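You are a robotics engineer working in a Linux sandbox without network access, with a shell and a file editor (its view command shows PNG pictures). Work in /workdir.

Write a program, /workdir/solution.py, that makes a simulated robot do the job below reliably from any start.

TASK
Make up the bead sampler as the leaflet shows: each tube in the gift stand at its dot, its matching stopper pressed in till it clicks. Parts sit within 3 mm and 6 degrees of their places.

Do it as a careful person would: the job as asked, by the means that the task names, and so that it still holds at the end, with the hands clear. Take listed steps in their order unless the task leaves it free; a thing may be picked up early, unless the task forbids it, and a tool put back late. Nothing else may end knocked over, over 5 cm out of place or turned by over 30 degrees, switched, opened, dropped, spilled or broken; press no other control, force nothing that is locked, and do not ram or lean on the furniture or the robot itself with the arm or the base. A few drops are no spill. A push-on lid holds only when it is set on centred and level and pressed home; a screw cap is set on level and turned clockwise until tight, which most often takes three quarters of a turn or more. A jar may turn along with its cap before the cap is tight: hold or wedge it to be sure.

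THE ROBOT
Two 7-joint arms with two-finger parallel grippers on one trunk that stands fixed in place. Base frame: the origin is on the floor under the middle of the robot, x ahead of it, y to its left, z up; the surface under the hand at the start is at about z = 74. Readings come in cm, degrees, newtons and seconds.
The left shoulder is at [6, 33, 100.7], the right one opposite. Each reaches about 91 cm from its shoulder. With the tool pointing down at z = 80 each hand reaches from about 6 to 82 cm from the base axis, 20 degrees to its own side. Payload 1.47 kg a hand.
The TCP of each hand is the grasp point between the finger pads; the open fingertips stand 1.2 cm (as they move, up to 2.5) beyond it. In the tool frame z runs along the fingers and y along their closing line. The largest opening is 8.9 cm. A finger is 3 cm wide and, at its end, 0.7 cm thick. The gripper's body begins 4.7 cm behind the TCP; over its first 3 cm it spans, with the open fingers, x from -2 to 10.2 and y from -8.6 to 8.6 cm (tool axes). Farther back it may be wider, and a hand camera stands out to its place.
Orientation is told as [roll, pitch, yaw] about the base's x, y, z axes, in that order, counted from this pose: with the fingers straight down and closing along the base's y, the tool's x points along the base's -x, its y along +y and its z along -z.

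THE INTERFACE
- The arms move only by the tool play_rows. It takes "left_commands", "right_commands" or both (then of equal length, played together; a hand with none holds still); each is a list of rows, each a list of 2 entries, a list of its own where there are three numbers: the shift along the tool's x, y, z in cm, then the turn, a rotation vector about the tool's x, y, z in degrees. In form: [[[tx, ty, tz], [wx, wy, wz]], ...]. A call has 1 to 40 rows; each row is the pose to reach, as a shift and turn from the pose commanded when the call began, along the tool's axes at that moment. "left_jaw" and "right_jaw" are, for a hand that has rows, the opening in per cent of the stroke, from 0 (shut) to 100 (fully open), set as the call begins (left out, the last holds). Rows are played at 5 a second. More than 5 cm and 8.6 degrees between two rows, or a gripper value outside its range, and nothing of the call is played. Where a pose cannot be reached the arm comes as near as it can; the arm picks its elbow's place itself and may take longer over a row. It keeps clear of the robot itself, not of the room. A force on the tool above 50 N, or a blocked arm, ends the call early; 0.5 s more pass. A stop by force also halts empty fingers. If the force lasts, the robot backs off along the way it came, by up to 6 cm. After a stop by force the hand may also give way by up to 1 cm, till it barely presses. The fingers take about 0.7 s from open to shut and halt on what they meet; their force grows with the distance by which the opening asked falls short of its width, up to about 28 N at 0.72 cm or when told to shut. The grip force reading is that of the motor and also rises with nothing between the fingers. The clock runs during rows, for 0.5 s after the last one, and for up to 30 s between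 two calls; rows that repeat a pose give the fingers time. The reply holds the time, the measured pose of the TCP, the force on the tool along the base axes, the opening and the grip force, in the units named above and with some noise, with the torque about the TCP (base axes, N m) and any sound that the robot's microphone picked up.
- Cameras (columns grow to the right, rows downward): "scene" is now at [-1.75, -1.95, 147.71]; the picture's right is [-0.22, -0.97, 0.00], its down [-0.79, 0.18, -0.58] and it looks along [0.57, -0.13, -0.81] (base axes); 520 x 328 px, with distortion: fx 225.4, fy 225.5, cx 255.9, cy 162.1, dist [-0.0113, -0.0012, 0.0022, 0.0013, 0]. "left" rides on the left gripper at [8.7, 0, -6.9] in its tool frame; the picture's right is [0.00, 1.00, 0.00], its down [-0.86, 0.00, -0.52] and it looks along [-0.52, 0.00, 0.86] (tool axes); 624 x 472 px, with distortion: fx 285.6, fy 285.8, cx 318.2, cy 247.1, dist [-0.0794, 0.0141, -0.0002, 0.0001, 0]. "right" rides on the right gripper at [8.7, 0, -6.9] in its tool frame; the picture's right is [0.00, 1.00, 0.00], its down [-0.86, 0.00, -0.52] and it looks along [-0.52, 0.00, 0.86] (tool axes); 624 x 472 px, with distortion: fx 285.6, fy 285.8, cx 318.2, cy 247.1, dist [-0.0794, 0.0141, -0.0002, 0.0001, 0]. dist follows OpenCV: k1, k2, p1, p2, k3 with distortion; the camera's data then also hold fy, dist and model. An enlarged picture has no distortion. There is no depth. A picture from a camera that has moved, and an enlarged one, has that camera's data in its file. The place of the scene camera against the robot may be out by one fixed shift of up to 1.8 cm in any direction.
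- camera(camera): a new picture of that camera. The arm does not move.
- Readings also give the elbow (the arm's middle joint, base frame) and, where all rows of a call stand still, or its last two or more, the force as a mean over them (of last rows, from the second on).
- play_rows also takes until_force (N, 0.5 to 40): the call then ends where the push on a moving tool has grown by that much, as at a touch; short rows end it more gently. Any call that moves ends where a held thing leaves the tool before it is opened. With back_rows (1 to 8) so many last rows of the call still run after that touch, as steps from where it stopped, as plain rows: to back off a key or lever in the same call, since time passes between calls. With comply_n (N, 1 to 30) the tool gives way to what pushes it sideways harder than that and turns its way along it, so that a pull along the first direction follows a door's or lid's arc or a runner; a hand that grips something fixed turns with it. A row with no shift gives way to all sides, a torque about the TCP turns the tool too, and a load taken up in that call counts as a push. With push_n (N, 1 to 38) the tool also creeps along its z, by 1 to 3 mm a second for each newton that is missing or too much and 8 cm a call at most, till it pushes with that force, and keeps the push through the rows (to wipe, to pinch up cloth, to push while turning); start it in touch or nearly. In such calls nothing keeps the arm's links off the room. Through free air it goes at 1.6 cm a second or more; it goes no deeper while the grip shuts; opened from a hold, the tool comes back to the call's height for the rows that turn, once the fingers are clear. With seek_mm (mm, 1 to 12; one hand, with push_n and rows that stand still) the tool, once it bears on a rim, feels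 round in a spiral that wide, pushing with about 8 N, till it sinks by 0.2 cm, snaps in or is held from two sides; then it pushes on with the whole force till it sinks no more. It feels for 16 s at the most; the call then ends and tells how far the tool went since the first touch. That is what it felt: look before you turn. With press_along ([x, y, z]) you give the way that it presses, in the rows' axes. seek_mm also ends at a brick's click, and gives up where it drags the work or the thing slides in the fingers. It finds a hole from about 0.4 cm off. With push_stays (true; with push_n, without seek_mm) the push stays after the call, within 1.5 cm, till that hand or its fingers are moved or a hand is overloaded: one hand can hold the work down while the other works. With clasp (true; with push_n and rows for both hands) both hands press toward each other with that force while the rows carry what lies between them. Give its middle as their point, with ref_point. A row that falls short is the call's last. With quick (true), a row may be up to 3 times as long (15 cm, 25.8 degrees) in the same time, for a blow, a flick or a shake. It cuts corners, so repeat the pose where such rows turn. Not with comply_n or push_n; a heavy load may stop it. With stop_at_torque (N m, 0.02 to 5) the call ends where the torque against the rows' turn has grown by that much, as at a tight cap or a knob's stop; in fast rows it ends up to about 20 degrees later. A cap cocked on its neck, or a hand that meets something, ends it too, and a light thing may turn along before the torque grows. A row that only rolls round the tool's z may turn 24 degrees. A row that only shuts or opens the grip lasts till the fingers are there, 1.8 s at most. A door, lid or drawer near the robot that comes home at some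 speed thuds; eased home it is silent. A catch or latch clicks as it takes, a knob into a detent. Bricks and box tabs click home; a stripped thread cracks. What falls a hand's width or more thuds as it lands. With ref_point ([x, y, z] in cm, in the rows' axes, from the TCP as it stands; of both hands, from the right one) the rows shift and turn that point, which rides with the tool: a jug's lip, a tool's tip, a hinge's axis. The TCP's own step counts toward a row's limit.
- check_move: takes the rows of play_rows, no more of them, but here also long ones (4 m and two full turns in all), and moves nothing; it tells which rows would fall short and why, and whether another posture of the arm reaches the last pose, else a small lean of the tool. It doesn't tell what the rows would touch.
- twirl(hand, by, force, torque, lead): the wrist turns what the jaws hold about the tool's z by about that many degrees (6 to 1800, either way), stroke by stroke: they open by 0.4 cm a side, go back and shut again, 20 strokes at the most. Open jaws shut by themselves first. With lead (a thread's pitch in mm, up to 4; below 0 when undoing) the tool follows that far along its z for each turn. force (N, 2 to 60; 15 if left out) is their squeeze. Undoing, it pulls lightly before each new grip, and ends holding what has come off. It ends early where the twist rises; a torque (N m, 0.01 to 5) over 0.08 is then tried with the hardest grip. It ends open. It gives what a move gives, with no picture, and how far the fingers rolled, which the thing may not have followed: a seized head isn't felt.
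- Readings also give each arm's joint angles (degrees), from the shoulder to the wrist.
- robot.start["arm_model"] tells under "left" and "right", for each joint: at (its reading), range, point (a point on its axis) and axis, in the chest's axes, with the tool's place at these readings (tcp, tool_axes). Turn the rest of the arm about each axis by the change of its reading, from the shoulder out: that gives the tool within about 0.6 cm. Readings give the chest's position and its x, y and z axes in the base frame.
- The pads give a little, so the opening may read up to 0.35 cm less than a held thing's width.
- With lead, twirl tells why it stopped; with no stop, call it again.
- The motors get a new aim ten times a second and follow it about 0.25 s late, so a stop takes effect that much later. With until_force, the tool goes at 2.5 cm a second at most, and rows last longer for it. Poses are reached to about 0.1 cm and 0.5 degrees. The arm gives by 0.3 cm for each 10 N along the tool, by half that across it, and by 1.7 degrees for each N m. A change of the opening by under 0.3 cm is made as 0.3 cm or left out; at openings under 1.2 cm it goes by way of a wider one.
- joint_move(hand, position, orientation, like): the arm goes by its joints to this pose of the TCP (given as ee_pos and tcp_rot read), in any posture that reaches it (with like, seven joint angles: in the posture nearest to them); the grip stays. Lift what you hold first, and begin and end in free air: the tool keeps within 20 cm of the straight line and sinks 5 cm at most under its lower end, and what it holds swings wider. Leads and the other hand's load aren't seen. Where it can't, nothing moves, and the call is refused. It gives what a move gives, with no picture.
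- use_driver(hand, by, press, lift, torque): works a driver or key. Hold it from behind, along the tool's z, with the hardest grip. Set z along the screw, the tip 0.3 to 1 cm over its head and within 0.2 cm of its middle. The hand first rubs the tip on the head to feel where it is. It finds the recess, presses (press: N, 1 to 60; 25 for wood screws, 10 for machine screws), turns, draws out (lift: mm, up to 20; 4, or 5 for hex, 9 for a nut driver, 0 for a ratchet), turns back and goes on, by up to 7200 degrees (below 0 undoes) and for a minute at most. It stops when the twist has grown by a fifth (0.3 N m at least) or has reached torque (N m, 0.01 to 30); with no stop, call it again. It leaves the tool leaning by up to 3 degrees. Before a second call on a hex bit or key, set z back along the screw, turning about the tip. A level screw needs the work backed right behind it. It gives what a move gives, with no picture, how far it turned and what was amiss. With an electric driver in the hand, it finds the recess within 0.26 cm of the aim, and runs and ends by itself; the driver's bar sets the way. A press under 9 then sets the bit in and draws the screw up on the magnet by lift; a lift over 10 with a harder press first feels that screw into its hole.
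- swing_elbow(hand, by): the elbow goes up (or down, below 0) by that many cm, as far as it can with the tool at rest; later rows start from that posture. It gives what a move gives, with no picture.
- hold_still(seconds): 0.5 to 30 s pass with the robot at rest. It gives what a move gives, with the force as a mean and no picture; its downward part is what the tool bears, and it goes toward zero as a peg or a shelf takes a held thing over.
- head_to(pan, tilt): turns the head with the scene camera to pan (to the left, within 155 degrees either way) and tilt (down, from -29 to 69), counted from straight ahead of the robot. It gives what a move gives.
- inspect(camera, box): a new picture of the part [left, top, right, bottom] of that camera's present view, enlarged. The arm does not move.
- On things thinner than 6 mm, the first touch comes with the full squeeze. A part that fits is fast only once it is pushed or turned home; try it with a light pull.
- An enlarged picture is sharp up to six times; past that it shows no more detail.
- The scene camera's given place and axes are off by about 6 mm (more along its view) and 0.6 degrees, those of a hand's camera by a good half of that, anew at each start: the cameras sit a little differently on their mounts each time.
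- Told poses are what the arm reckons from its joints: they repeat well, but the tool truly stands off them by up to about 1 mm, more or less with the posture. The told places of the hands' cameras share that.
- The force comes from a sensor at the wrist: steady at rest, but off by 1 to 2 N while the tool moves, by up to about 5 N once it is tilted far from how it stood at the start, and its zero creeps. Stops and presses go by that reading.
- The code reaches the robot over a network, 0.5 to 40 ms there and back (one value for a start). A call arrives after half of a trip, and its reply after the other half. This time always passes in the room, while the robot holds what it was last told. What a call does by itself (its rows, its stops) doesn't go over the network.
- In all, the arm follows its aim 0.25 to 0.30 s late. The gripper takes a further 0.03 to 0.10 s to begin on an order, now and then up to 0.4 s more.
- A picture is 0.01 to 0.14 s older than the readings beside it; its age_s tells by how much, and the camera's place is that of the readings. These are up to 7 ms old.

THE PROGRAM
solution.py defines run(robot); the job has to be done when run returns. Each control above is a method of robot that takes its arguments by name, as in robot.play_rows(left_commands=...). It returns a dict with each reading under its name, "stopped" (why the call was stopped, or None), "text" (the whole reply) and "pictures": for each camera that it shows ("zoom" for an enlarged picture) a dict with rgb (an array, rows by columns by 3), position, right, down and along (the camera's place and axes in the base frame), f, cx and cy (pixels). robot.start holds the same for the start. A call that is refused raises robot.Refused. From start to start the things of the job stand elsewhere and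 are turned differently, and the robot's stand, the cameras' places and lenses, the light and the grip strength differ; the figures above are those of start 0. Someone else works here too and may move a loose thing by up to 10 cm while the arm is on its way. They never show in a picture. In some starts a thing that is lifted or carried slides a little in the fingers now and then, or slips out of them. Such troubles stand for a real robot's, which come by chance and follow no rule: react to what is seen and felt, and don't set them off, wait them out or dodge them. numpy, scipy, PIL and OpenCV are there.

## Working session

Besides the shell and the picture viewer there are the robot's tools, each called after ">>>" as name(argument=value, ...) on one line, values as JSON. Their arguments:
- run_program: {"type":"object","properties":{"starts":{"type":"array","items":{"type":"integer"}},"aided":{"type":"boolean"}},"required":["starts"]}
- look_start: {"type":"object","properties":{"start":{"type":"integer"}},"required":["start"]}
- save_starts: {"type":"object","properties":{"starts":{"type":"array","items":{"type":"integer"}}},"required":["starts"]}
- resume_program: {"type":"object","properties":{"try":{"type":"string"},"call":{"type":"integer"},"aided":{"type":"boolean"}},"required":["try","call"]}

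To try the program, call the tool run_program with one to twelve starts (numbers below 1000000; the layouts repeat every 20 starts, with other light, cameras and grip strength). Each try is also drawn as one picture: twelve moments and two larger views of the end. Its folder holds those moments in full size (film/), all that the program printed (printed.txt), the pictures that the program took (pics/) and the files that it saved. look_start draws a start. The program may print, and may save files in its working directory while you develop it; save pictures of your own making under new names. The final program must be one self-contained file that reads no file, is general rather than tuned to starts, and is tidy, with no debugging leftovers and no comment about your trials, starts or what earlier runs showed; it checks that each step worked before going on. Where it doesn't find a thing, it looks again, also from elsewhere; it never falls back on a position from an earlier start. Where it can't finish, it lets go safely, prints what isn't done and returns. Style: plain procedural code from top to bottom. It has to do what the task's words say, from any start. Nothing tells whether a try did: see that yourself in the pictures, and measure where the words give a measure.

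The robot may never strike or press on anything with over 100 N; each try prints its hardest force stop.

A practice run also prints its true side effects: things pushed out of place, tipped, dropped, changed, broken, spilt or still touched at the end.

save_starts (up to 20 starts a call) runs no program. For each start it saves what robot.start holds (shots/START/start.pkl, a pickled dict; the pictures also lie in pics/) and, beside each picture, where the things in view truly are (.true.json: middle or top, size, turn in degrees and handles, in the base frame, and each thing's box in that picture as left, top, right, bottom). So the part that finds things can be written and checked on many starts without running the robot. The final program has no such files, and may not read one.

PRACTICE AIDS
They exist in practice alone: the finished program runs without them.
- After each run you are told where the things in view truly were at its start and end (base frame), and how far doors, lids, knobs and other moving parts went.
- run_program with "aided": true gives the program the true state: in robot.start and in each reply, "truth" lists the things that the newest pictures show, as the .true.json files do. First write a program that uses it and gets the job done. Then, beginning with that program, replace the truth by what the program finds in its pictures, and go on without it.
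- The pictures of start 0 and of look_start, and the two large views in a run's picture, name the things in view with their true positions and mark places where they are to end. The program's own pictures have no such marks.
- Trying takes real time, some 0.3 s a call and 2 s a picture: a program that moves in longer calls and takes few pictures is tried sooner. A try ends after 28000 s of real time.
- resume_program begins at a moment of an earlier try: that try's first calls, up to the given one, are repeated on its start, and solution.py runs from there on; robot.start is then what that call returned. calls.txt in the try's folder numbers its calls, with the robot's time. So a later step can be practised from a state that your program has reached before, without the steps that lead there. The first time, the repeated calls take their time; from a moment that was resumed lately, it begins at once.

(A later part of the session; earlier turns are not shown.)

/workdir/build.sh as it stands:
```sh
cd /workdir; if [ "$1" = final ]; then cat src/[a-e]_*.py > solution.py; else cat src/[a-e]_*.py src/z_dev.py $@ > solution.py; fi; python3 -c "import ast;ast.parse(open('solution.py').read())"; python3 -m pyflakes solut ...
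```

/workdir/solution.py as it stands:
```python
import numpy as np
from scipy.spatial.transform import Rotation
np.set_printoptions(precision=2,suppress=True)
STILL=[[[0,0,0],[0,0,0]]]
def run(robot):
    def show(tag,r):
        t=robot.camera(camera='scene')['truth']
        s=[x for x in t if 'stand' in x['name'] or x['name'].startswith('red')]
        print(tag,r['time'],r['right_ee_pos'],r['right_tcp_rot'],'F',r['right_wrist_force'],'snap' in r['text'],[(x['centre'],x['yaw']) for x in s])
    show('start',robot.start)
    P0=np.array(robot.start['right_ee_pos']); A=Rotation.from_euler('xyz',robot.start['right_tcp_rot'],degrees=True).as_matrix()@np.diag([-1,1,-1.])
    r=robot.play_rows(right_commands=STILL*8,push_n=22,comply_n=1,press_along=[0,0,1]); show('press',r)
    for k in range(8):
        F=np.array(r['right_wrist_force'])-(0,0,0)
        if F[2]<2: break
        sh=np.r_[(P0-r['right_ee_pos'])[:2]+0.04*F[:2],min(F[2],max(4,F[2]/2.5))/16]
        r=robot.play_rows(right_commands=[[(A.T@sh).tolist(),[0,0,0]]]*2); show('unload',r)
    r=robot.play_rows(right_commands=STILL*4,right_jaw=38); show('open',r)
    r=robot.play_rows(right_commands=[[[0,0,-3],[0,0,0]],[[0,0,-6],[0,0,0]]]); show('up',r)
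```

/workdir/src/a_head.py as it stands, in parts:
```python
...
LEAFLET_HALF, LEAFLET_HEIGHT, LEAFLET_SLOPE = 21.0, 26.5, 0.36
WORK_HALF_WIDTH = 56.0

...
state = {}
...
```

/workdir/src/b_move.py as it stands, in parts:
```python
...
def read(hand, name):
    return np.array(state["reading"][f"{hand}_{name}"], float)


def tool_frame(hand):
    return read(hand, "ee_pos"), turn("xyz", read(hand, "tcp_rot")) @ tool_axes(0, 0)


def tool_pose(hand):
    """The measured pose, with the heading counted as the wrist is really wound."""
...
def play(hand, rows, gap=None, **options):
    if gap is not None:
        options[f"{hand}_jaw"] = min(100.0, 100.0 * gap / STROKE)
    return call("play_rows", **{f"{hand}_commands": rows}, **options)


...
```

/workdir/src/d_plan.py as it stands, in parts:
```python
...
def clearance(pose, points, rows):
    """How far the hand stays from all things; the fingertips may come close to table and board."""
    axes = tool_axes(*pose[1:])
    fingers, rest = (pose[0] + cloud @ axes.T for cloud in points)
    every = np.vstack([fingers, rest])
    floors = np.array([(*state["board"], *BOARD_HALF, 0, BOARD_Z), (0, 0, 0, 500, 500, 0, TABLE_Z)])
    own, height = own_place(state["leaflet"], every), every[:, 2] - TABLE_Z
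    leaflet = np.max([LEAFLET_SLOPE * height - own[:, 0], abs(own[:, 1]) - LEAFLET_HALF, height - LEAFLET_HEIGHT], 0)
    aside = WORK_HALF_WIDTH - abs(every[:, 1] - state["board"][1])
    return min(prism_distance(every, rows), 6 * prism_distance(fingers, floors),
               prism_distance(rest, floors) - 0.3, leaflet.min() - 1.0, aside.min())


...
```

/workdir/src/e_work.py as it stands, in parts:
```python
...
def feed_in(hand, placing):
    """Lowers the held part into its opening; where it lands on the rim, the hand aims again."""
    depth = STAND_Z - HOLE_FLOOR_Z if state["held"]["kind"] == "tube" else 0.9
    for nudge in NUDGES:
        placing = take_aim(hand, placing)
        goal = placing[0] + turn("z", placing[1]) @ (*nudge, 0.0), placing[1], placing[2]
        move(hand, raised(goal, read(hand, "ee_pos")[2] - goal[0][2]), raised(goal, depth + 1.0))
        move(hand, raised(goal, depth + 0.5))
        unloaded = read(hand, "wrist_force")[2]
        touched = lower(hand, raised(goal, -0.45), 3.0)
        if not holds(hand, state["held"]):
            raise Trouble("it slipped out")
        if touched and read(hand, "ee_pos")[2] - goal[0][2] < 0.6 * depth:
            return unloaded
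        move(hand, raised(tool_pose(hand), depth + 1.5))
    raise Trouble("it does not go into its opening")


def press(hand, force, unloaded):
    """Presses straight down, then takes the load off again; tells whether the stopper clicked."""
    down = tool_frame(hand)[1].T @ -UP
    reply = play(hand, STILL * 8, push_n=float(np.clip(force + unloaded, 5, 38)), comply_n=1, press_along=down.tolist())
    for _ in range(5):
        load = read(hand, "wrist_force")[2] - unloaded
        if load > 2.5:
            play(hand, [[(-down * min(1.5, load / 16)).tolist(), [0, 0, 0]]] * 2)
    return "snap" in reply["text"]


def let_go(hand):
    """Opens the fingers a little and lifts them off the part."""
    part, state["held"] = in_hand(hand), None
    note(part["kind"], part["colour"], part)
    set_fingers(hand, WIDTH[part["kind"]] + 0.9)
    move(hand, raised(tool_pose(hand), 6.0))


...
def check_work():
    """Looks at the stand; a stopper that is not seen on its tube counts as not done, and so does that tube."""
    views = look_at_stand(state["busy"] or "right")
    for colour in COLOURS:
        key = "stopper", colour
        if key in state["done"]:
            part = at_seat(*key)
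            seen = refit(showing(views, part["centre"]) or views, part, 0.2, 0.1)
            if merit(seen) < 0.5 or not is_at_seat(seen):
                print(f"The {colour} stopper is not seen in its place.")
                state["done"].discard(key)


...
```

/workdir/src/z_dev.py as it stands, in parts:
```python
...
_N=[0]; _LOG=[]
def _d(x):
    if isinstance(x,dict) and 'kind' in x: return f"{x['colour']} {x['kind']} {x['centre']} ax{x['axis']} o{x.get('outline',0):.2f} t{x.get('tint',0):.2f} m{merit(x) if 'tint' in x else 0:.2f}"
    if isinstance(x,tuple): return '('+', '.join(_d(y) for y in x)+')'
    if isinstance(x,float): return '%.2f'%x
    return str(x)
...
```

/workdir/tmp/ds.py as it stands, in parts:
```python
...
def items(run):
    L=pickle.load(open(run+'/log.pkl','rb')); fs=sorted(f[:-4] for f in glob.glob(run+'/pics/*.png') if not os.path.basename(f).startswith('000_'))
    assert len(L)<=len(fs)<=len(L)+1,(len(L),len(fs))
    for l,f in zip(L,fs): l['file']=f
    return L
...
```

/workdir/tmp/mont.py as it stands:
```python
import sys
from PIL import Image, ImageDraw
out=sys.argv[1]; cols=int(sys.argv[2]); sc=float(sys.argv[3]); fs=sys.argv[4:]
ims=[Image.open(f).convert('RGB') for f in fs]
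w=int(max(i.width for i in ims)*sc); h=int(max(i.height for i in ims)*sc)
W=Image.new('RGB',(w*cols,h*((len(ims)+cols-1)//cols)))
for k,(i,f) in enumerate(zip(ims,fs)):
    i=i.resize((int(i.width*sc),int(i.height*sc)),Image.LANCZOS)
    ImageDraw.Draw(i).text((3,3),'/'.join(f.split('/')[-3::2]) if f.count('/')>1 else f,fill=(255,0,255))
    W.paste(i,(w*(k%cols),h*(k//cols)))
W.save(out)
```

>>> resume_program(try="011_start100", call=191, aided=true)

```text
start 100: the program ran to its end; ended at 292 s after 17 calls; force stops 0; side effects: none; picture: runs/014_start100/film.png
truly, at the start (base frame, cm): red bead tube middle [53.0, 12.7, 78.9], turned 47.0 degrees; orange bead tube middle [49.6, 21.9, 78.9], turned 4.0 degrees; yellow bead tube middle [42.6, 8.9, 78.9], turned -55.0 degrees; green bead tube middle [56.5, 6.0, 79.2], turned -90.0 degrees; blue bead tube middle [58.2, 20.8, 78.9], turned -30.0 degrees; red stopper middle [42.6, -36.7, 76.2], turned -99.0 degrees; orange stopper middle [60.0, -23.1, 76.2], turned 119.0 degrees; yellow stopper middle [50.5, -32.3, 76.2], turned 127.0 degrees; green stopper middle [58.6, -37.5, 76.2], turned -156.0 degrees; blue stopper middle [44.2, -25.3, 76.2], turned -36.0 degrees; walnut gift stand middle [52.5, -12.0, 77.0], turned -90.0 degrees; cream project board middle [50.0, -12.0, 75.8], turned -90.0 degrees
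truly, at the end (base frame, cm): red bead tube middle [53.0, -3.6, 79.7], turned 46.0 degrees; orange bead tube middle [53.1, -7.8, 79.7], turned 4.0 degrees; yellow bead tube middle [53.2, -11.9, 79.7], turned -55.0 degrees; green bead tube middle [53.1, -16.2, 79.7], turned -90.0 degrees; blue bead tube middle [53.2, -20.4, 79.7], turned 0.0 degrees; red stopper middle [53.0, -3.6, 83.7], turned -99.0 degrees; yellow stopper middle [50.5, -32.3, 76.2], turned 127.0 degrees; green stopper middle [58.6, -37.5, 76.2], turned -156.0 degrees; blue stopper middle [44.2, -25.3, 76.2], turned -36.0 degrees; walnut gift stand middle [52.6, -12.0, 77.0], turned -90.0 degrees; cream project board middle [50.0, -12.0, 75.8], turned -90.0 degrees; leaflet middle [77.6, -20.4, 87.3], turned -90.0 degrees
start 282.2 [53.1, -3.57, 86.12] [0.0, 0.8, -90.0] F [0.2, 0.0, 1.2] False [([53.1, -3.6, 79.7], 47.0), ([53.1, -3.6, 83.8], -99.0), ([52.6, -12.0, 77.0], -90.0)]
press 284.4 [53.18, -3.45, 85.91] [0.3, 1.0, -90.5] F [-1.9, -1.0, 22.0] True [([53.1, -3.5, 79.7], 46.0), ([53.2, -3.5, 83.6], -99.0), ([52.6, -12.0, 77.0], -90.0)]
unload 285.4 [53.0, -3.57, 85.93] [0.5, 1.2, -90.5] F [0.9, 1.2, 13.2] False [([53.1, -3.6, 79.7], 46.0), ([53.1, -3.6, 83.6], -99.0), ([52.6, -12.0, 77.0], -90.0)]
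unload 286.4 [52.98, -3.58, 85.94] [0.4, 1.0, -90.5] F [1.7, 1.3, 7.3] False [([53.0, -3.6, 79.7], 46.0), ([53.0, -3.6, 83.6], -99.0), ([52.6, -12.0, 77.0], -90.0)]
unload 287.4 [53.04, -3.58, 85.94] [0.0, 1.0, -90.4] F [0.7, 1.8, 5.6] False [([53.1, -3.6, 79.7], 46.0), ([53.1, -3.6, 83.7], -99.0), ([52.6, -12.0, 77.0], -90.0)]
unload 288.4 [53.07, -3.59, 85.93] [-0.2, 0.8, -90.4] F [0.5, 2.0, 2.6] False [([53.1, -3.6, 79.8], 46.0), ([53.1, -3.6, 83.7], -99.0), ([52.6, -12.0, 77.0], -90.0)]
unload 289.4 [53.07, -3.57, 85.93] [-0.3, 0.7, -90.5] F [0.4, 1.5, 1.4] False [([53.1, -3.6, 79.8], 46.0), ([53.1, -3.6, 83.7], -99.0), ([52.6, -12.0, 77.0], -90.0)]
open 291.0 [53.07, -3.57, 85.93] [-0.3, 0.7, -90.5] F [0.2, 0.0, 0.6] False [([53.0, -3.6, 79.7], 46.0), ([53.0, -3.6, 83.7], -99.0), ([52.6, -12.0, 77.0], -90.0)]
up 292.0 [53.14, -3.63, 91.94] [-0.5, 0.6, -90.4] F [0.1, 0.1, 0.2] False [([53.0, -3.6, 79.7], 46.0), ([53.0, -3.6, 83.7], -99.0), ([52.6, -12.0, 77.0], -90.0)]
```

```bash
cd /workdir && python3 - <<'E'
s=open('src/e_work.py').read()
a=s.index('def press(hand'); b=s.index('def let_go')
s=s[:a]+'''def press(hand, force, unloaded):
    """Presses straight down and tells whether the stopper clicked.

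    The arm springs sideways as the load comes off, so that is done in steps that keep the hand over the tube."""
    start, axes = tool_frame(hand)
    reply = play(hand, STILL * 8, push_n=float(np.clip(force + unloaded[2], 5, 38)), comply_n=1,
                 press_along=(axes.T @ -UP).tolist())
    for _ in range(9):
        load = read(hand, "wrist_force") - unloaded
        if load[2] < 2.5:
            break
        shift = (start - read(hand, "ee_pos") + 0.04 * load).clip(-0.5, 0.5)
        shift[2] = min(load[2], max(4.0, load[2] / 2.5)) / 16
        play(hand, [[(axes.T @ shift).tolist(), [0, 0, 0]]] * 2)
    return "snap" in reply["text"]


'''+s[b:]
s=s.replace('unloaded = read(hand, "wrist_force")[2]','unloaded = read(hand, "wrist_force")')
s=s.replace('a stopper that is not seen on its tube counts as not done, and so does that tube.','a stopper that is not seen on its tube counts as not done.')
open('src/e_work.py','w').write(s)
E
sh build.sh; grep -n "unloaded" solution.py
```

```text
1260:        unloaded = read(hand, "wrist_force")
1265:            return unloaded
1270:def press(hand, force, unloaded):
1275:    reply = play(hand, STILL * 8, push_n=float(np.clip(force + unloaded[2], 5, 38)), comply_n=1,
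1278:        load = read(hand, "wrist_force") - unloaded
1298:    unloaded = feed_in(hand, placing)
1299:    clicked = key[0] == "stopper" and press(hand, 23.0, unloaded)
1330:    unloaded = read(hand, "wrist_force")
1331:    clicked = lower(hand, raised(pose, -0.8), 3.0) and press(hand, 31.0, unloaded)
```

>>> run_program(starts=[107,109,119,102])

```text
start 107: the program ran to its end; ended at 493 s after 322 calls; force stops 0; side effects: none; picture: runs/015_start107/film.png
truly, at the start (base frame, cm): red bead tube middle [71.5, 11.5, 79.2], turned -90.0 degrees; orange bead tube middle [58.2, 18.8, 78.9], turned 6.0 degrees; yellow bead tube middle [60.1, 5.1, 78.9], turned -71.0 degrees; green bead tube middle [74.7, 7.7, 78.9], turned 166.0 degrees; blue bead tube middle [69.8, 23.3, 77.7], turned 110.0 degrees; red stopper middle [56.4, -37.3, 76.2], turned 35.0 degrees; orange stopper middle [73.4, -30.0, 76.2], turned -94.0 degrees; yellow stopper middle [66.5, -32.3, 76.2], turned 84.0 degrees; green stopper middle [74.5, -43.9, 76.2], turned 116.0 degrees; blue stopper middle [58.8, -27.0, 76.2], turned -170.0 degrees; cream project board middle [65.0, -12.0, 75.8], turned -90.0 degrees; walnut gift stand middle [67.5, -12.0, 77.0], turned -90.0 degrees
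truly, at the end (base frame, cm): red bead tube middle [68.0, -3.6, 79.7], turned -105.0 degrees; orange bead tube middle [68.0, -7.8, 79.7], turned 28.0 degrees; yellow bead tube middle [68.0, -12.0, 79.7], turned -72.0 degrees; green bead tube middle [68.0, -16.2, 79.7], turned 150.0 degrees; blue bead tube middle [68.0, -20.4, 79.7], turned 151.0 degrees; red stopper middle [68.0, -3.6, 83.7], turned 5.0 degrees; orange stopper middle [68.0, -7.8, 83.7], turned -94.0 degrees; yellow stopper middle [68.0, -12.0, 83.7], turned 83.0 degrees; green stopper middle [68.0, -16.2, 83.7], turned 101.0 degrees; blue stopper middle [68.0, -20.4, 83.7], turned -171.0 degrees

start 109: the program ran to its end; ended at 465 s after 342 calls; force stops 0; side effects: none; picture: runs/015_start109/film.png
truly, at the start (base frame, cm): red bead tube middle [51.5, 21.5, 79.2], turned -90.0 degrees; orange bead tube middle [39.4, 29.9, 78.9], turned -127.0 degrees; yellow bead tube middle [37.5, 19.3, 78.9], turned 26.0 degrees; green bead tube middle [51.5, 16.0, 79.2], turned -90.0 degrees; blue bead tube middle [51.6, 37.2, 75.1], turned -179.0 degrees; red stopper middle [45.0, -30.1, 76.2], turned -45.0 degrees; orange stopper middle [48.8, -19.6, 76.2], turned -180.0 degrees; yellow stopper middle [47.0, -25.0, 76.2], turned -90.0 degrees; green stopper middle [51.0, -26.9, 76.2], turned -5.0 degrees; blue stopper middle [42.4, -23.3, 76.2], turned 75.0 degrees; walnut gift stand middle [47.5, -2.0, 77.0], turned -90.0 degrees; cream project board middle [45.0, -2.0, 75.8], turned -90.0 degrees; leaflet middle [76.9, -3.8, 87.3], turned -81.0 degrees
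truly, at the end (base frame, cm): red bead tube middle [47.9, 6.3, 79.7], turned -89.0 degrees; orange bead tube middle [47.9, 2.1, 79.7], turned -127.0 degrees; yellow bead tube middle [47.9, -2.0, 79.7], turned 26.0 degrees; green bead tube middle [47.9, -6.2, 79.7], turned -97.0 degrees; blue bead tube middle [51.6, 37.2, 75.1], turned -179.0 degrees; red stopper middle [47.9, 6.3, 83.7], turned -45.0 degrees; orange stopper middle [47.9, 2.1, 83.7], turned -172.0 degrees; yellow stopper middle [47.9, -2.0, 83.7], turned -100.0 degrees; green stopper middle [47.9, -6.2, 83.7], turned -6.0 degrees; blue stopper middle [42.4, -23.3, 76.2], turned 75.0 degrees

start 119: the program ran to its end; ended at 359 s after 264 calls; force stops 0; side effects: none; picture: runs/015_start119/film.png
truly, at the start (base frame, cm): red bead tube middle [61.5, 21.5, 79.2], turned -90.0 degrees; orange bead tube middle [52.5, 28.8, 78.9], turned -173.0 degrees; yellow bead tube middle [46.1, 14.0, 78.9], turned 126.0 degrees; green bead tube middle [61.5, 16.0, 79.2], turned -90.0 degrees; blue bead tube middle [60.5, 31.0, 78.9], turned -29.0 degrees; red stopper middle [53.5, -41.0, 75.0], turned 144.0 degrees; orange stopper middle [64.9, -14.4, 76.2], turned -53.0 degrees; yellow stopper middle [57.0, -25.0, 76.2], turned -90.0 degrees; green stopper middle [59.8, -31.4, 76.2], turned 52.0 degrees; blue stopper middle [51.7, -23.0, 76.2], turned 12.0 degrees; cream project board middle [55.0, -2.0, 75.8], turned -90.0 degrees; walnut gift stand middle [57.5, -2.0, 77.0], turned -90.0 degrees
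truly, at the end (base frame, cm): red bead tube middle [58.1, 6.3, 79.7], turned -91.0 degrees; orange bead tube middle [58.1, 2.1, 79.7], turned -173.0 degrees; yellow bead tube middle [58.1, -2.0, 79.7], turned 126.0 degrees; green bead tube middle [58.1, -6.2, 79.7], turned -90.0 degrees; blue bead tube middle [58.0, -10.5, 79.7], turned -29.0 degrees; red stopper middle [46.4, -13.1, 76.4], turned 75.0 degrees; orange stopper middle [64.9, -14.4, 76.2], turned -53.0 degrees; yellow stopper middle [57.0, -25.0, 76.2], turned -90.0 degrees; green stopper middle [59.8, -31.4, 76.2], turned 52.0 degrees; blue stopper middle [51.7, -23.0, 76.2], turned 12.0 degrees; walnut gift stand middle [57.5, -2.0, 77.0], turned -90.0 degrees; cream project board middle [55.0, -2.0, 75.8], turned -90.0 degrees

start 102: the program ran to its end; ended at 373 s after 266 calls; force stops 0; side effects: none; picture: runs/015_start102/film.png
truly, at the start (base frame, cm): red bead tube middle [61.5, 21.5, 79.2], turned -90.0 degrees; orange bead tube middle [51.8, 31.8, 78.9], turned 110.0 degrees; yellow bead tube middle [47.4, 22.1, 78.9], turned 116.0 degrees; green bead tube middle [58.2, 16.3, 78.9], turned 28.0 degrees; blue bead tube middle [65.1, 30.4, 78.9], turned -132.0 degrees; red stopper middle [48.8, -27.0, 76.2], turned -157.0 degrees; orange stopper middle [64.7, -10.1, 76.2], turned -128.0 degrees; yellow stopper middle [56.0, -23.5, 76.2], turned 86.0 degrees; green stopper middle [65.0, -28.3, 76.2], turned -52.0 degrees; blue stopper middle [46.7, -19.9, 76.2], turned -69.0 degrees; walnut gift stand middle [57.5, -2.0, 77.0], turned -90.0 degrees; cream project board middle [55.0, -2.0, 75.8], turned -90.0 degrees
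truly, at the end (base frame, cm): red bead tube middle [57.9, 6.4, 79.7], turned -90.0 degrees; orange bead tube middle [57.9, 2.2, 79.7], turned 104.0 degrees; yellow bead tube middle [57.9, -2.0, 79.7], turned 111.0 degrees; green bead tube middle [58.0, -6.3, 79.7], turned 28.0 degrees; blue bead tube middle [57.9, -10.4, 79.7], turned -132.0 degrees; red stopper middle [57.9, 6.4, 83.7], turned -156.0 degrees; orange stopper middle [57.9, 2.2, 83.7], turned -53.0 degrees; yellow stopper middle [57.9, -2.0, 83.7], turned 85.0 degrees; green stopper middle [58.0, -6.3, 83.7], turned -51.0 degrees; blue stopper middle [57.9, -10.4, 83.7], turned -69.0 degrees
```

```bash
cd /workdir && cat > tmp/brief.sh <<'E'
for d in "$@"; do echo "== $d"; grep -v '^ *$' $d/printed.txt | grep -v '^ ' | cut -c1-200; grep -c 'lower True.* [23]\.[0-9]*\] F' $d/printed.txt; grep ' stop ' $d/printed.txt; done
E
sh tmp/brief.sh runs/015_*; grep -v '^ *$' runs/015_start109/printed.txt | sed -n '18,50p' | cut -c1-190;  grep -v '^ *$' runs/015_start119/printed.txt | tail -50 | cut -c1-190
```

```text
== runs/015_start102
The bead sampler is made up.
cpu 31
0
== runs/015_start107
The orange tube: the left hand stopped: stopped in row 13 (left hand): the held thing left the tool; the commanded pose is now the measured one.
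The bead sampler is made up.
cpu 47
2
      #115 stop play_rows stopped in row 13 (left hand): the held thing left the tool; the commanded pose is now the measured one
== runs/015_start109
The blue tube: no hand has a clear way to it.
The blue tube: no hand has a clear way to it.
The blue tube: no hand has a clear way to it.
The blue tube: no hand has a clear way to it.
The blue tube: no hand has a clear way to it.
The blue tube: no hand has a clear way to it.
The blue tube: no hand has a clear way to it.
The blue tube: no hand has a clear way to it.
The blue tube: no hand has a clear way to it.
The blue tube: no hand has a clear way to it.
The yellow stopper: it is no longer where it was.
The blue tube: no hand has a clear way to it.
The blue tube: no hand has a clear way to it.
The blue tube: no hand has a clear way to it.
The blue tube: no hand has a clear way to it.
The blue tube: no hand has a clear way to it.
The blue tube: no hand has a clear way to it.
The blue tube: no hand has a clear way to it.
The blue tube: no hand has a clear way to it.
The blue tube: no hand has a clear way to it.
The blue tube: no hand has a clear way to it.
Not done: blue tube, blue stopper.
cpu 50
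0
== runs/015_start119
The red stopper: play_rows was refused: row 1 steps farther than a row can; nothing moved.
The red stopper: the right hand fell short of its pose.
The red stopper: the right hand fell short of its pose.
The red stopper: the right hand fell short of its pose.
The red stopper: the right hand fell short of its pose.
The red stopper: the right hand fell short of its pose.
The red stopper: the right hand fell short of its pose.
The red stopper: the right hand fell short of its pose.
The red stopper: the right hand fell short of its pose.
The orange stopper: the right hand fell short of its pose.
The orange stopper: the right hand fell short of its pose.
The orange stopper: the right hand fell short of its pose.
The orange stopper: the right hand fell short of its pose.
The orange stopper: the right hand fell short of its pose.
The orange stopper: the right hand fell short of its pose.
The orange stopper: the right hand fell short of its pose.
The orange stopper: the right hand fell short of its pose.
The orange stopper: the right hand fell short of its pose.
The orange stopper: the right hand fell short of its pose.
The yellow stopper: the right hand fell short of its pose.
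The yellow stopper: the right hand fell short of its pose.
The yellow stopper: the right hand fell short of its pose.
The yellow stopper: the right hand fell short of its pose.
The yellow stopper: the right hand fell short of its pose.
The yellow stopper: the right hand fell short of its pose.
The yellow stopper: the right hand fell short of its pose.
The yellow stopper: the right hand fell short of its pose.
The yellow stopper: the right hand fell short of its pose.
The yellow stopper: the right hand fell short of its pose.
The green stopper: the right hand fell short of its pose.
The green stopper: the right hand fell short of its pose.
The green stopper: the right hand fell short of its pose.
The green stopper: the right hand fell short of its pose.
The green stopper: the right hand fell short of its pose.
The green stopper: the right hand fell short of its pose.
The green stopper: the right hand fell short of its pose.
The green stopper: the right hand fell short of its pose.
The green stopper: the right hand fell short of its pose.
The green stopper: the right hand fell short of its pose.
The blue stopper: the right hand fell short of its pose.
The blue stopper: the right hand fell short of its pose.
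The blue stopper: the right hand fell short of its pose.
The blue stopper: the right hand fell short of its pose.
The blue stopper: the right hand fell short of its pose.
The blue stopper: the right hand fell short of its pose.
The blue stopper: the right hand fell short of its pose.
The blue stopper: the right hand fell short of its pose.
The blue stopper: the right hand fell short of its pose.
The blue stopper: the right hand fell short of its pose.
Giving up: the right hand fell short of its pose.
Trouble: the right hand fell short of its pose.
Not done: red stopper, orange stopper, yellow stopper, green stopper, blue stopper.
cpu 28
2
The blue tube: no hand has a clear way to it.
  #44 78s look_into blue tube [51.54 37.23 75.11] ax[-0.02  1.    0.01] o0.60 t0.91 m1.16 [0.3]
  #44 78s plan_to_seat None [0.3]
The blue tube: no hand has a clear way to it.
  #49 84s look_into blue tube [51.54 37.2  75.17] ax[-0.02  1.    0.  ] o0.58 t0.91 m1.11 [0.3]
  #49 84s plan_to_seat None [0.3]
The blue tube: no hand has a clear way to it.
  #54 90s look_into blue tube [51.53 37.2  75.17] ax[-0.02  1.    0.  ] o0.59 t0.91 m1.13 [0.3]
  #54 90s plan_to_seat None [0.3]
The blue tube: no hand has a clear way to it.
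  #59 96s look_into blue tube [51.53 37.2  75.16] ax[-0.02  1.    0.  ] o0.60 t0.91 m1.14 [0.3]
  #59 96s plan_to_seat None [0.2]
The blue tube: no hand has a clear way to it.
  #64 101s look_into blue tube [51.52 37.24 75.1 ] ax[-0.02  1.    0.01] o0.60 t0.91 m1.14 [0.3]
  #64 101s plan_to_seat None [0.3]
The blue tube: no hand has a clear way to it.
  #69 107s look_into blue tube [51.54 37.24 75.17] ax[-0.02  1.    0.  ] o0.58 t0.91 m1.11 [0.3]
  #69 107s plan_to_seat None [0.3]
The blue tube: no hand has a clear way to it.
  #74 113s look_into blue tube [51.52 37.23 75.16] ax[-0.02  1.    0.  ] o0.60 t0.91 m1.14 [0.3]
  #74 113s plan_to_seat None [0.3]
The blue tube: no hand has a clear way to it.
  #79 119s look_into blue tube [51.54 37.26 75.12] ax[-0.02  1.    0.01] o0.60 t0.91 m1.14 [0.3]
  #79 119s plan_to_seat None [0.3]
The blue tube: no hand has a clear way to it.
  #84 124s look_into blue tube [51.53 37.22 75.15] ax[-0.02  1.    0.01] o0.60 t0.91 m1.14 [0.3]
  #84 124s plan_to_seat None [0.3]
The blue tube: no hand has a clear way to it.
  #89 131s look_into green tube [51.45 16.12 79.28] ax[0. 0. 1.] o0.73 t0.44 m1.05 [0.3]
  #90 131s plan_to_seat (left, ([51.45 16.12 82.88], 90.00, 0.00), ([47.92 -6.08 83.35], 90.00, 0.00)) [1.2]
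  #92 134s refit pick_up green tube [51.41 16.07 79.29] ax[0. 0. 1.] o0.74 t0.39 m1.02 [0.1]
  #94 138s lower False [ 0.02 -0.01  0.  ] F[ 0.5 -0.5 -0.4] [0.0]
  #95 138s fit_hold [-0.   3.6 -0.1] -> [-0.04  3.64  0.62] y0.04 o0.74 [0.2]
The red stopper: the right hand fell short of its pose.
The red stopper: the right hand fell short of its pose.
The red stopper: the right hand fell short of its pose.
The red stopper: the right hand fell short of its pose.
The red stopper: the right hand fell short of its pose.
The red stopper: the right hand fell short of its pose.
The orange stopper: the right hand fell short of its pose.
The orange stopper: the right hand fell short of its pose.
The orange stopper: the right hand fell short of its pose.
The orange stopper: the right hand fell short of its pose.
The orange stopper: the right hand fell short of its pose.
The orange stopper: the right hand fell short of its pose.
The orange stopper: the right hand fell short of its pose.
The orange stopper: the right hand fell short of its pose.
The orange stopper: the right hand fell short of its pose.
The orange stopper: the right hand fell short of its pose.
The yellow stopper: the right hand fell short of its pose.
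The yellow stopper: the right hand fell short of its pose.
The yellow stopper: the right hand fell short of its pose.
The yellow stopper: the right hand fell short of its pose.
The yellow stopper: the right hand fell short of its pose.
The yellow stopper: the right hand fell short of its pose.
The yellow stopper: the right hand fell short of its pose.
The yellow stopper: the right hand fell short of its pose.
The yellow stopper: the right hand fell short of its pose.
The yellow stopper: the right hand fell short of its pose.
The green stopper: the right hand fell short of its pose.
The green stopper: the right hand fell short of its pose.
The green stopper: the right hand fell short of its pose.
The green stopper: the right hand fell short of its pose.
The green stopper: the right hand fell short of its pose.
The green stopper: the right hand fell short of its pose.
The green stopper: the right hand fell short of its pose.
The green stopper: the right hand fell short of its pose.
The green stopper: the right hand fell short of its pose.
The green stopper: the right hand fell short of its pose.
The blue stopper: the right hand fell short of its pose.
The blue stopper: the right hand fell short of its pose.
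The blue stopper: the right hand fell short of its pose.
The blue stopper: the right hand fell short of its pose.
The blue stopper: the right hand fell short of its pose.
The blue stopper: the right hand fell short of its pose.
The blue stopper: the right hand fell short of its pose.
The blue stopper: the right hand fell short of its pose.
The blue stopper: the right hand fell short of its pose.
The blue stopper: the right hand fell short of its pose.
Giving up: the right hand fell short of its pose.
Trouble: the right hand fell short of its pose.
Not done: red stopper, orange stopper, yellow stopper, green stopper, blue stopper.
cpu 28
```

```bash
cd /workdir && cat > tmp/brief.sh <<'E'
for d in "$@"; do echo "== $d rim:$(grep -c 'lower True.* [23]\.[0-9 ]*\] F' $d/printed.txt)"; grep -v '^ *$' $d/printed.txt | grep -v '^ ' | cut -c1-170 | uniq -c | head -14; done
E
grep -v '^ *$' runs/015_start119/printed.txt | grep -A16 -m1 'look_into red stopper' | cut -c1-220; grep -v '^ *$' runs/015_start109/printed.txt | head -3| cut -c1-200;  grep -v '^ *$' runs/015_start107/printed.txt | grep -B8 -A32 '#115 stop' | cut -c1-200; ls runs/015_start119/pics | tail -8
```

```text
  #149 221s look_into red stopper [ 53.62 -41.06  75.1 ] ax[-0. -0. -1.] o0.78 t0.98 m0.99 [1.2]
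  #149 221s plan_to_seat None [3.0]
  #150 221s plan_to_turn (right, ([ 53.57 -40.87  76.84], -75.00, -5.00), ([ 45.87 -12.86  77.84], -210.00, 67.00)) [4.8]
  #152 232s refit pick_up red stopper [ 53.54 -40.99  75.11] ax[-0. -0. -1.] o0.78 t0.98 m1.00 [0.1]
  #154 236s lower False [-0.    0.02 -0.04] F[0.1 0.1 0.2] [0.0]
  #155 236s fit_hold [ -0.07   1.71 175.3 ] -> [ -0.01   1.74 174.33] y-0.06 o0.82 [0.2]
  #159 245s fit_hold [ -0.07   1.71 175.3 ] -> [  0.19   1.83 173.71] y0.05 o0.84 [0.2]
  #161 248s lower True [0.01 0.02 0.94] F[ 4.5 -2.9 -0.1] [0.0]
The red stopper: play_rows was refused: row 1 steps farther than a row can; nothing moved.
The red stopper: the right hand fell short of its pose.
The red stopper: the right hand fell short of its pose.
The red stopper: the right hand fell short of its pose.
The red stopper: the right hand fell short of its pose.
The red stopper: the right hand fell short of its pose.
The red stopper: the right hand fell short of its pose.
The red stopper: the right hand fell short of its pose.
The red stopper: the right hand fell short of its pose.
  #3 4s find_workplace (array([45.82, -3.08,  0.62]), array([68.79, -5.67,  8.12])) [0.1]
  #11 15s find_stand (array([47.55, -1.93, -0.24]), 'roygb') [0.9]
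  #17 26s calibrate (array([ 0.29,  0.  , -0.24, -0.01,  0.32,  0.15]), array([47.58, -1.95, -0.12])) [0.5]
  #94 165s see_opening [ 0.06 -0.09  0.  ] [0.0]
  #97 171s lower True [-0.05 -0.04  0.51] F[-0.1  0.2 -0.1] [0.0]
  #100 174s refit seat_part yellow tube [ 68.09 -12.09  79.76] ax[0. 0. 1.] o0.65 t0.55 m1.01 [0.1]
  #107 185s look_into orange tube [58.22 18.85 78.94] ax[0. 0. 1.] o0.82 t0.45 m1.25 [0.3]
  #108 185s plan_to_seat (left, ([58.22 19.26 82.46], 90.00, 20.00), ([67.94 -7.39 83.28], 105.00, 20.00)) [2.3]
  #110 190s refit pick_up orange tube [58.2  18.86 78.94] ax[0. 0. 1.] o0.86 t0.15 m0.77 [0.1]
  #112 194s lower False [-0.09  0.05 -0.04] F[-0.1 -0.4 -0.7] [0.0]
  #113 194s fit_hold [-0.76  3.43 20.1 ] -> [-0.82  3.36 21.79] y-0.09 o0.86 [0.2]
      #115 stop play_rows stopped in row 13 (left hand): the held thing left the tool; the commanded pose is now the measured one
The orange tube: the left hand stopped: stopped in row 13 (left hand): the held thing left the tool; the commanded pose is now the measured one.
  #122 213s look_into None [0.9]
  #128 223s search_views orange tube [59.11 -1.74 76.26] ax[-0.81  0.57  0.12] o0.49 t0.37 m0.53 [2.9]
  #132 231s look_into orange tube [59.06 -1.87 76.29] ax[-0.83  0.56  0.03] o0.59 t0.82 m1.08 [0.3]
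  #133 231s plan_to_seat (right, ([56.82 -0.37 78.43], -33.85, -25.00), ([66.6  -6.33 82.52], -225.00, 63.19)) [0.3]
  #135 234s refit pick_up orange tube [59.2  -1.98 76.28] ax[-0.83  0.56  0.  ] o0.80 t0.62 m1.42 [0.1]
  #137 238s lower False [ 0.05 -0.06 -0.01] F[-0.3  0.3 -0.5] [0.0]
  #138 238s fit_hold [-1.48  3.04 64.95] -> [-1.46  2.93 64.9 ] y-0.02 o0.84 [0.2]
  #142 248s fit_hold [-1.48  3.04 64.95] -> [-1.    2.97 63.21] y-0.02 o0.84 [0.2]
  #142 248s see_opening [ 0.14 -0.15  0.  ] [0.0]
  #145 252s lower True [-0.01  0.02  3.25] F[-0.6  0.9 -1.1] [0.0]
  #148 256s fit_hold [-1.    2.97 63.21] -> [-0.97  2.95 63.03] y-0.02 o0.86 [0.2]
  #148 256s see_opening [ 0.15 -0.17  0.  ] [0.0]
  #151 260s lower True [-0.02  0.06  3.24] F[-0.5  0.5 -1.2] [0.0]
  #154 263s fit_hold [-0.97  2.95 63.03] -> [-1.02  3.05 63.28] y-0.01 o0.87 [0.2]
  #154 263s see_opening [ 0.2  -0.19  0.  ] [0.0]
  #157 270s lower True [0.01 0.01 0.65] F[-0.1  0.7 -0.3] [0.0]
  #160 273s refit seat_part orange tube [68.19 -7.91 79.76] ax[0. 0. 1.] o0.86 t0.38 m1.24 [0.1]
  #168 289s look_into red tube [71.49 11.57 79.33] ax[0. 0. 1.] o0.75 t0.46 m1.13 [0.3]
  #169 289s plan_to_seat (left, ([71.33 11.84 82.88], 120.00, 15.00), ([67.96 -3.28 83.31], 105.00, 15.00)) [1.6]
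  #171 292s refit pick_up red tube [71.53 11.5  79.33] ax[0. 0. 1.] o0.82 t0.29 m1.01 [0.1]
  #173 296s lower False [-0.02  0.11  0.05] F[-0.8 -0.4 -1. ] [0.0]
  #174 296s fit_hold [-0.54  3.59 15.1 ] -> [-0.86  3.63 18.49] y0.06 o0.81 [0.2]
  #177 301s fit_hold [-0.54  3.59 15.1 ] -> [-0.58  3.58 15.31] y0.00 o0.77 [0.2]
  #177 301s see_opening [0.03 0.01 0.  ] [0.0]
  #180 307s lower True [ 0.03 -0.02  0.54] F[ 0.  -0.3 -0.3] [0.0]
  #183 310s refit seat_part red tube [68.03 -3.53 79.75] ax[0. 0. 1.] o0.81 t0.39 m1.16 [0.1]
  #190 323s look_into red stopper [ 56.47 -37.34  76.35] ax[0. 0. 1.] o0.81 t0.98 m1.04 [0.4]
  #191 323s plan_to_seat (right, ([ 56.47 -37.5   78.6 ], -90.00, 5.00), ([67.96 -3.72 85.89], -120.00, 5.00)) [1.5]
  #193 327s refit pick_up red stopper [ 56.45 -37.36  76.36] ax[0. 0. 1.] o0.76 t0.98 m0.96 [0.1]
  #195 331s lower False [ 0.03 -0.02 -0.05] F[-0.4  0.   0. ] [0.0]
  #196 331s fit_hold [-0.02  2.2   5.  ] -> [-0.    2.23  5.45] y-0.08 o0.87 [0.2]
177_zoom.json
177_zoom.png
181_zoom.json
181_zoom.png
184_zoom.json
184_zoom.png
189_zoom.json
189_zoom.png
```

View /workdir/runs/015_start119/film.png

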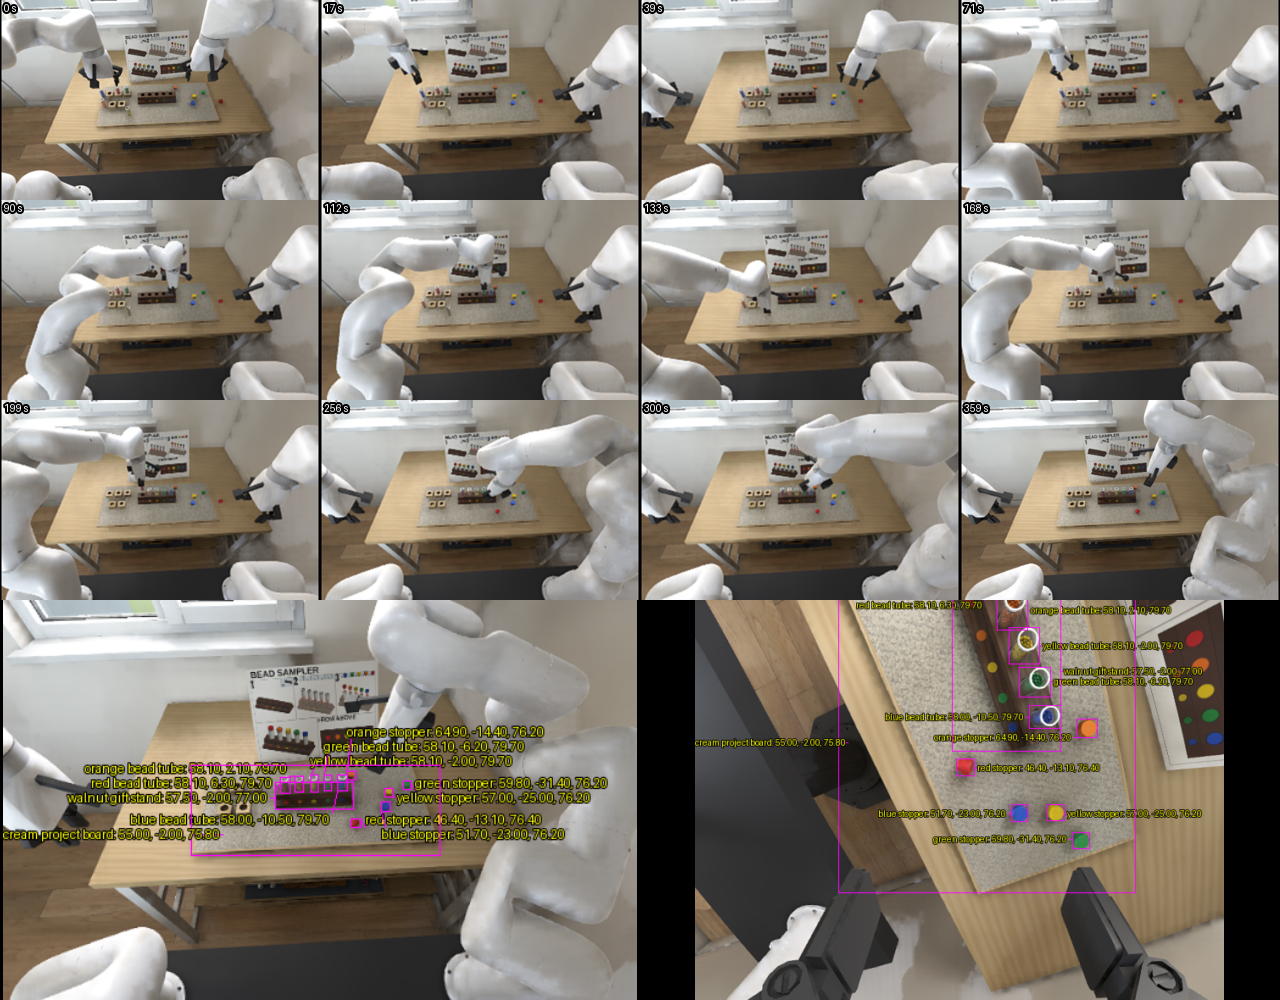

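```bash
cd /workdir && python3 tmp/mont.py tmp/a.png 5 0.6 $(for i in $(seq 0 19); do echo shots/$i/pics/000_scene.png; done); sed -n 158,175p runs/015_start119/calls.txt
```

```text
158 245.1 s play_rows
159 245.1 s inspect
160 246.2 s play_rows
161 248.2 s play_rows
162 249.8 s play_rows
163 250.9 s play_rows
164 254.1 s play_rows
165 255.2 s play_rows
166 255.9 s play_rows
167 257.0 s play_rows
168 258.0 s play_rows
169 259.1 s play_rows
170 259.8 s play_rows
171 260.9 s play_rows
172 261.9 s play_rows
173 262.9 s play_rows
174 263.9 s play_rows
175 265.0 s play_rows
```

View /workdir/tmp/a.png

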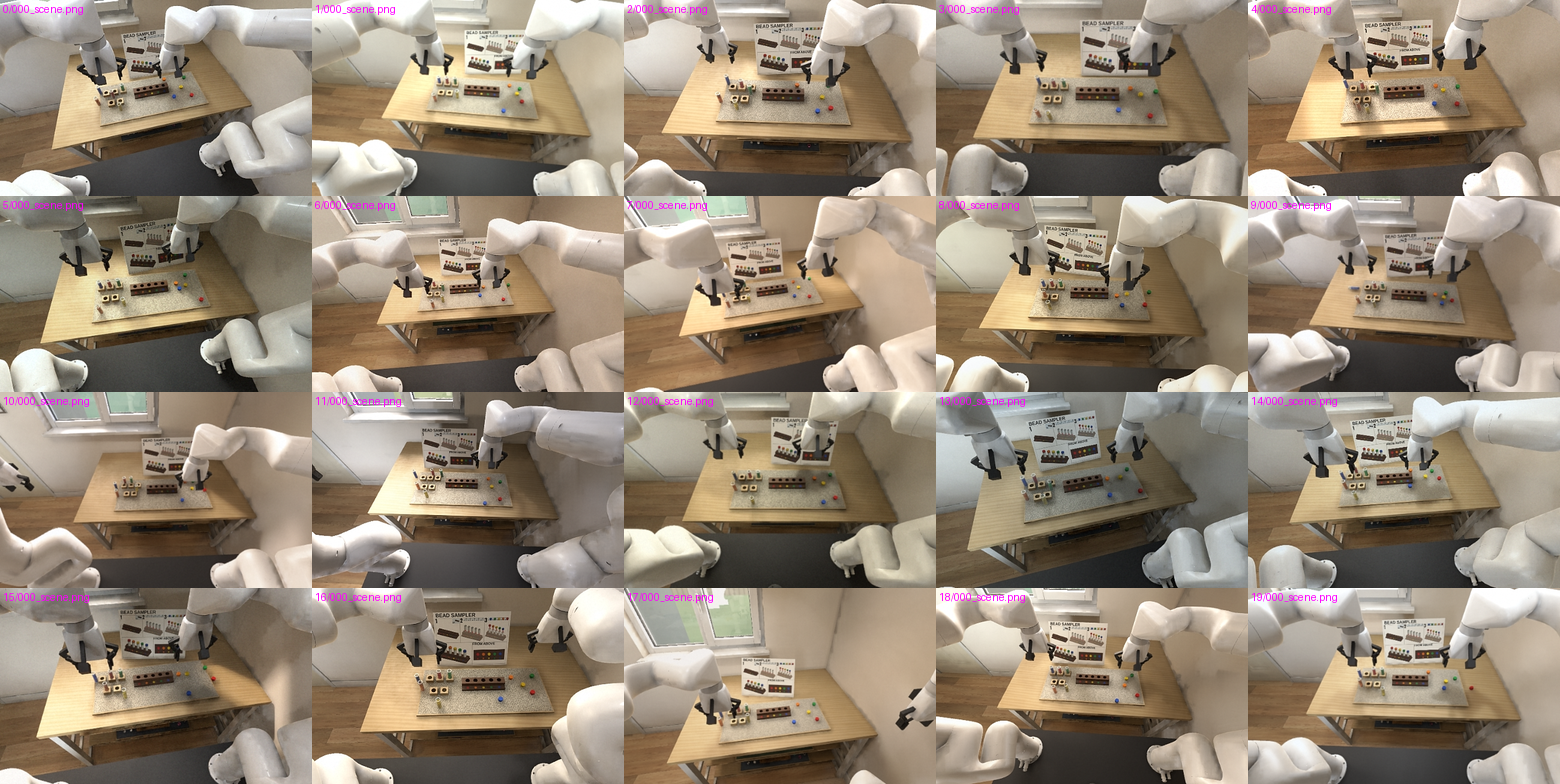

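```bash
cd /workdir && python3 - <<'E'
def sub(f,a,b):
    s=open(f).read(); assert a in s,(f,a); open(f,'w').write(s.replace(a,b))
sub('src/a_head.py','WORK_HALF_WIDTH = 56.0','WALL_ASIDE = 56.0')
sub('src/d_plan.py','aside = WORK_HALF_WIDTH - abs(every[:, 1] - state["board"][1])','wall = WALL_ASIDE + every[:, 1] - state["board"][1]')
sub('src/d_plan.py','leaflet.min() - 1.0, aside.min())','leaflet.min() - 1.0, wall.min())')
E
cat > tmp/mkres.py <<'E'
# mkres.py run call 'code' -> solution.py that resumes with the state logged at/before that call
import sys,pickle,base64,zlib,json,subprocess,numpy as np
run,n,code=sys.argv[1],int(sys.argv[2]),sys.argv[3]
L=pickle.load(open(f'/workdir/runs/{run}/log.pkl','rb'))
before=[l for l in L if l['n']<=n]; after=[l for l in L if l['n']>n]
l=after[0] if len(sys.argv)>4 and after else before[-1]
st=l['state']; print('state of',l['n'],st['busy'],st['held'] and st['held']['colour'],len(st['done']))
s0=pickle.load(open(f"/workdir/shots/{int(run.split('start')[1].split('_')[0])%20}/start.pkl",'rb'))
pics={h:{**{k:v for k,v in json.load(open(f'/workdir/runs/{run}/pics/000_{h}.json')).items() if k in('f','cx','cy')},'rgb':np.zeros(s0['pictures'][h]['rgb'].shape,np.uint8)} for h in('left','right')}
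blob=base64.b64encode(zlib.compress(pickle.dumps((st,s0['arm_model'],pics)))).decode()
open('/workdir/tmp/res.py','w').write(f'''
import base64,zlib
def _run(robot):
    st,am,pics=_p.loads(zlib.decompress(base64.b64decode("{blob}")))
    state.update(st); state.update(robot=robot,reading=dict(robot.start)); robot.start['arm_model']=am; robot.start['pictures']=pics; _N[0]={n}
'''+''.join('    '+x+'\n' for x in code.split('\n')))
subprocess.run('sh /workdir/build.sh tmp/res.py',shell=True)
E
ls runs/015_start119/pics | head -4; cat >> src/z_dev.py <<'E'
_move=move
def move(hand,*goals,**k):
    a=tool_pose(hand); j=read(hand,'joint angles')
    try: return _move(hand,*goals,**k)
    except Trouble:
        print('      #%d MOVE'%_N[0],_d(a),j,'->',[_d(g) for g in goals],'got',_d(tool_pose(hand)),read(hand,'tcp_rot'),read(hand,'joint angles'),read(hand,'elbow'),state['reading'].get('text','')[:200].split('time')[0]); raise
E
python3 tmp/mkres.py 015_start119 163 'state["held"]=None
c0=call
def c(name,**a):
    r=c0(name,**a); print(name,len(a.get("right_commands",[])),_d(tool_pose("right")),read("right","tcp_rot"),read("right","joint angles"),read("right","elbow"),r["text"][:150].split("time")[0]); return r
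globals()["call"]=c
print(_d(tool_pose("right")),read("right","joint angles"))
attempt(look_into,dict(kind="stopper",colour="red",centre=np.array([46.4,-13.1,76.4]),axis=direction(150.,-18.)))'
```

```text
000_left.json
000_left.png
000_right.json
000_right.png
state of 159 right red 5
```

>>> resume_program(try="015_start119", call=163)

```text
start 119: the program ran to its end; ended at 254 s after 2 calls; force stops 0; side effects: none; picture: runs/016_start119/film.png
truly, at the start (base frame, cm): red bead tube middle [61.5, 21.5, 79.2], turned -90.0 degrees; orange bead tube middle [52.5, 28.8, 78.9], turned -173.0 degrees; yellow bead tube middle [46.1, 14.0, 78.9], turned 126.0 degrees; green bead tube middle [61.5, 16.0, 79.2], turned -90.0 degrees; blue bead tube middle [60.5, 31.0, 78.9], turned -29.0 degrees; red stopper middle [53.5, -41.0, 75.0], turned 144.0 degrees; orange stopper middle [64.9, -14.4, 76.2], turned -53.0 degrees; yellow stopper middle [57.0, -25.0, 76.2], turned -90.0 degrees; green stopper middle [59.8, -31.4, 76.2], turned 52.0 degrees; blue stopper middle [51.7, -23.0, 76.2], turned 12.0 degrees; cream project board middle [55.0, -2.0, 75.8], turned -90.0 degrees; walnut gift stand middle [57.5, -2.0, 77.0], turned -90.0 degrees
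truly, at the end (base frame, cm): red bead tube middle [58.1, 6.3, 79.7], turned -91.0 degrees; orange bead tube middle [58.1, 2.1, 79.7], turned -173.0 degrees; yellow bead tube middle [58.1, -2.0, 79.7], turned 126.0 degrees; green bead tube middle [58.1, -6.2, 79.7], turned -90.0 degrees; blue bead tube middle [58.0, -10.5, 79.7], turned -29.0 degrees; red stopper middle [46.4, -13.1, 76.4], turned 75.0 degrees; orange stopper middle [64.9, -14.4, 76.2], turned -53.0 degrees; yellow stopper middle [57.0, -25.0, 76.2], turned -90.0 degrees; green stopper middle [59.8, -31.4, 76.2], turned 52.0 degrees; blue stopper middle [51.7, -23.0, 76.2], turned 12.0 degrees; walnut gift stand middle [57.5, -2.0, 77.0], turned -90.0 degrees; cream project board middle [55.0, -2.0, 75.8], turned -90.0 degrees; leaflet middle [85.0, -4.2, 87.3], turned -85.0 degrees
```

```bash
cd /workdir && grep -v '^ *$' runs/016_start119/printed.txt | cut -c1-700; python3 -c "
import pickle,numpy as np
s=pickle.load(open('shots/19/start.pkl','rb'));m=s['arm_model']['right']
for k in m: print(k,np.round(m[k],2).tolist())"
```

```text
([ 45.69 -12.77  83.66], -210.07, 65.30) [-72.3 -63.2 125.9 116.3 147.4 -34.  -50.7]
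play_rows 23 ([ 47.24 -11.    90.31], -156.78, 18.81) [   2.1   18.8 -156.1] [-144.1  -15.6  174.3  106.3  175.8  -39.7 -170.2] [ 16.81 -25.9  127.48] 
      #164 MOVE ([ 45.69 -12.77  83.66], -210.07, 65.30) [-72.3 -63.2 125.9 116.3 147.4 -34.  -50.7] -> ['([ 45.69 -12.77  90.  ], -210.07, 65.30)', '([ 48.14 -10.57  90.5 ], -135.04, 0.00)', '([50.6  -8.37 91.  ], -60.00, 0.00)', '([50.6  -8.37 91.  ], -60.00, 0.00)'] got ([ 47.24 -11.    90.31], -156.78, 18.81) [   2.1   18.8 -156.1] [-144.1  -15.6  174.3  106.3  175.8  -39.7 -170.2] [ 16.81 -25.9  127.48] 
Trouble: play_rows was refused: row 1 steps farther than a row can; nothing moved.
cpu 0
at [80.8, -31.01, -46.66, 118.71, -22.16, 84.1, -139.05]
range [[-175.0, 175.0], [-116.0, 118.0], [-175.0, 175.0], [-3.0, 181.0], [-175.0, 175.0], [-95.0, 178.0], [-175.0, 175.0]]
point [[6.0, -33.0, 0.0], [6.0, -33.0, 0.0], [3.59, -47.9, 25.11], [7.85, -45.46, 26.97], [36.06, -24.88, 30.63], [36.06, -24.88, 30.63], [41.81, -19.89, 20.94]]
axis [[0.0, 0.0, 1.0], [-0.99, 0.16, 0.0], [-0.08, -0.51, 0.86], [-0.58, 0.73, 0.37], [0.75, 0.65, -0.1], [-0.66, 0.76, -0.0], [0.0, 0.0, -1.0]]Traceback (most recent call last):
  File "<string>", line 4, in <module>
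    for k in m: print(k,np.round(m[k],2).tolist())
                        ~~~~~~~~^^^^^^^^
    return _wrapfunc(a, 'round', decimals=decimals, out=out)
    return _wrapit(obj, method, *args, **kwds)
    result = getattr(arr, method)(*args, **kwds)
numpy._core._exceptions._UFuncOutputCastingError: Cannot cast ufunc 'multiply' output from dtype('float64') to dtype('bool') with casting rule 'same_kind'
```

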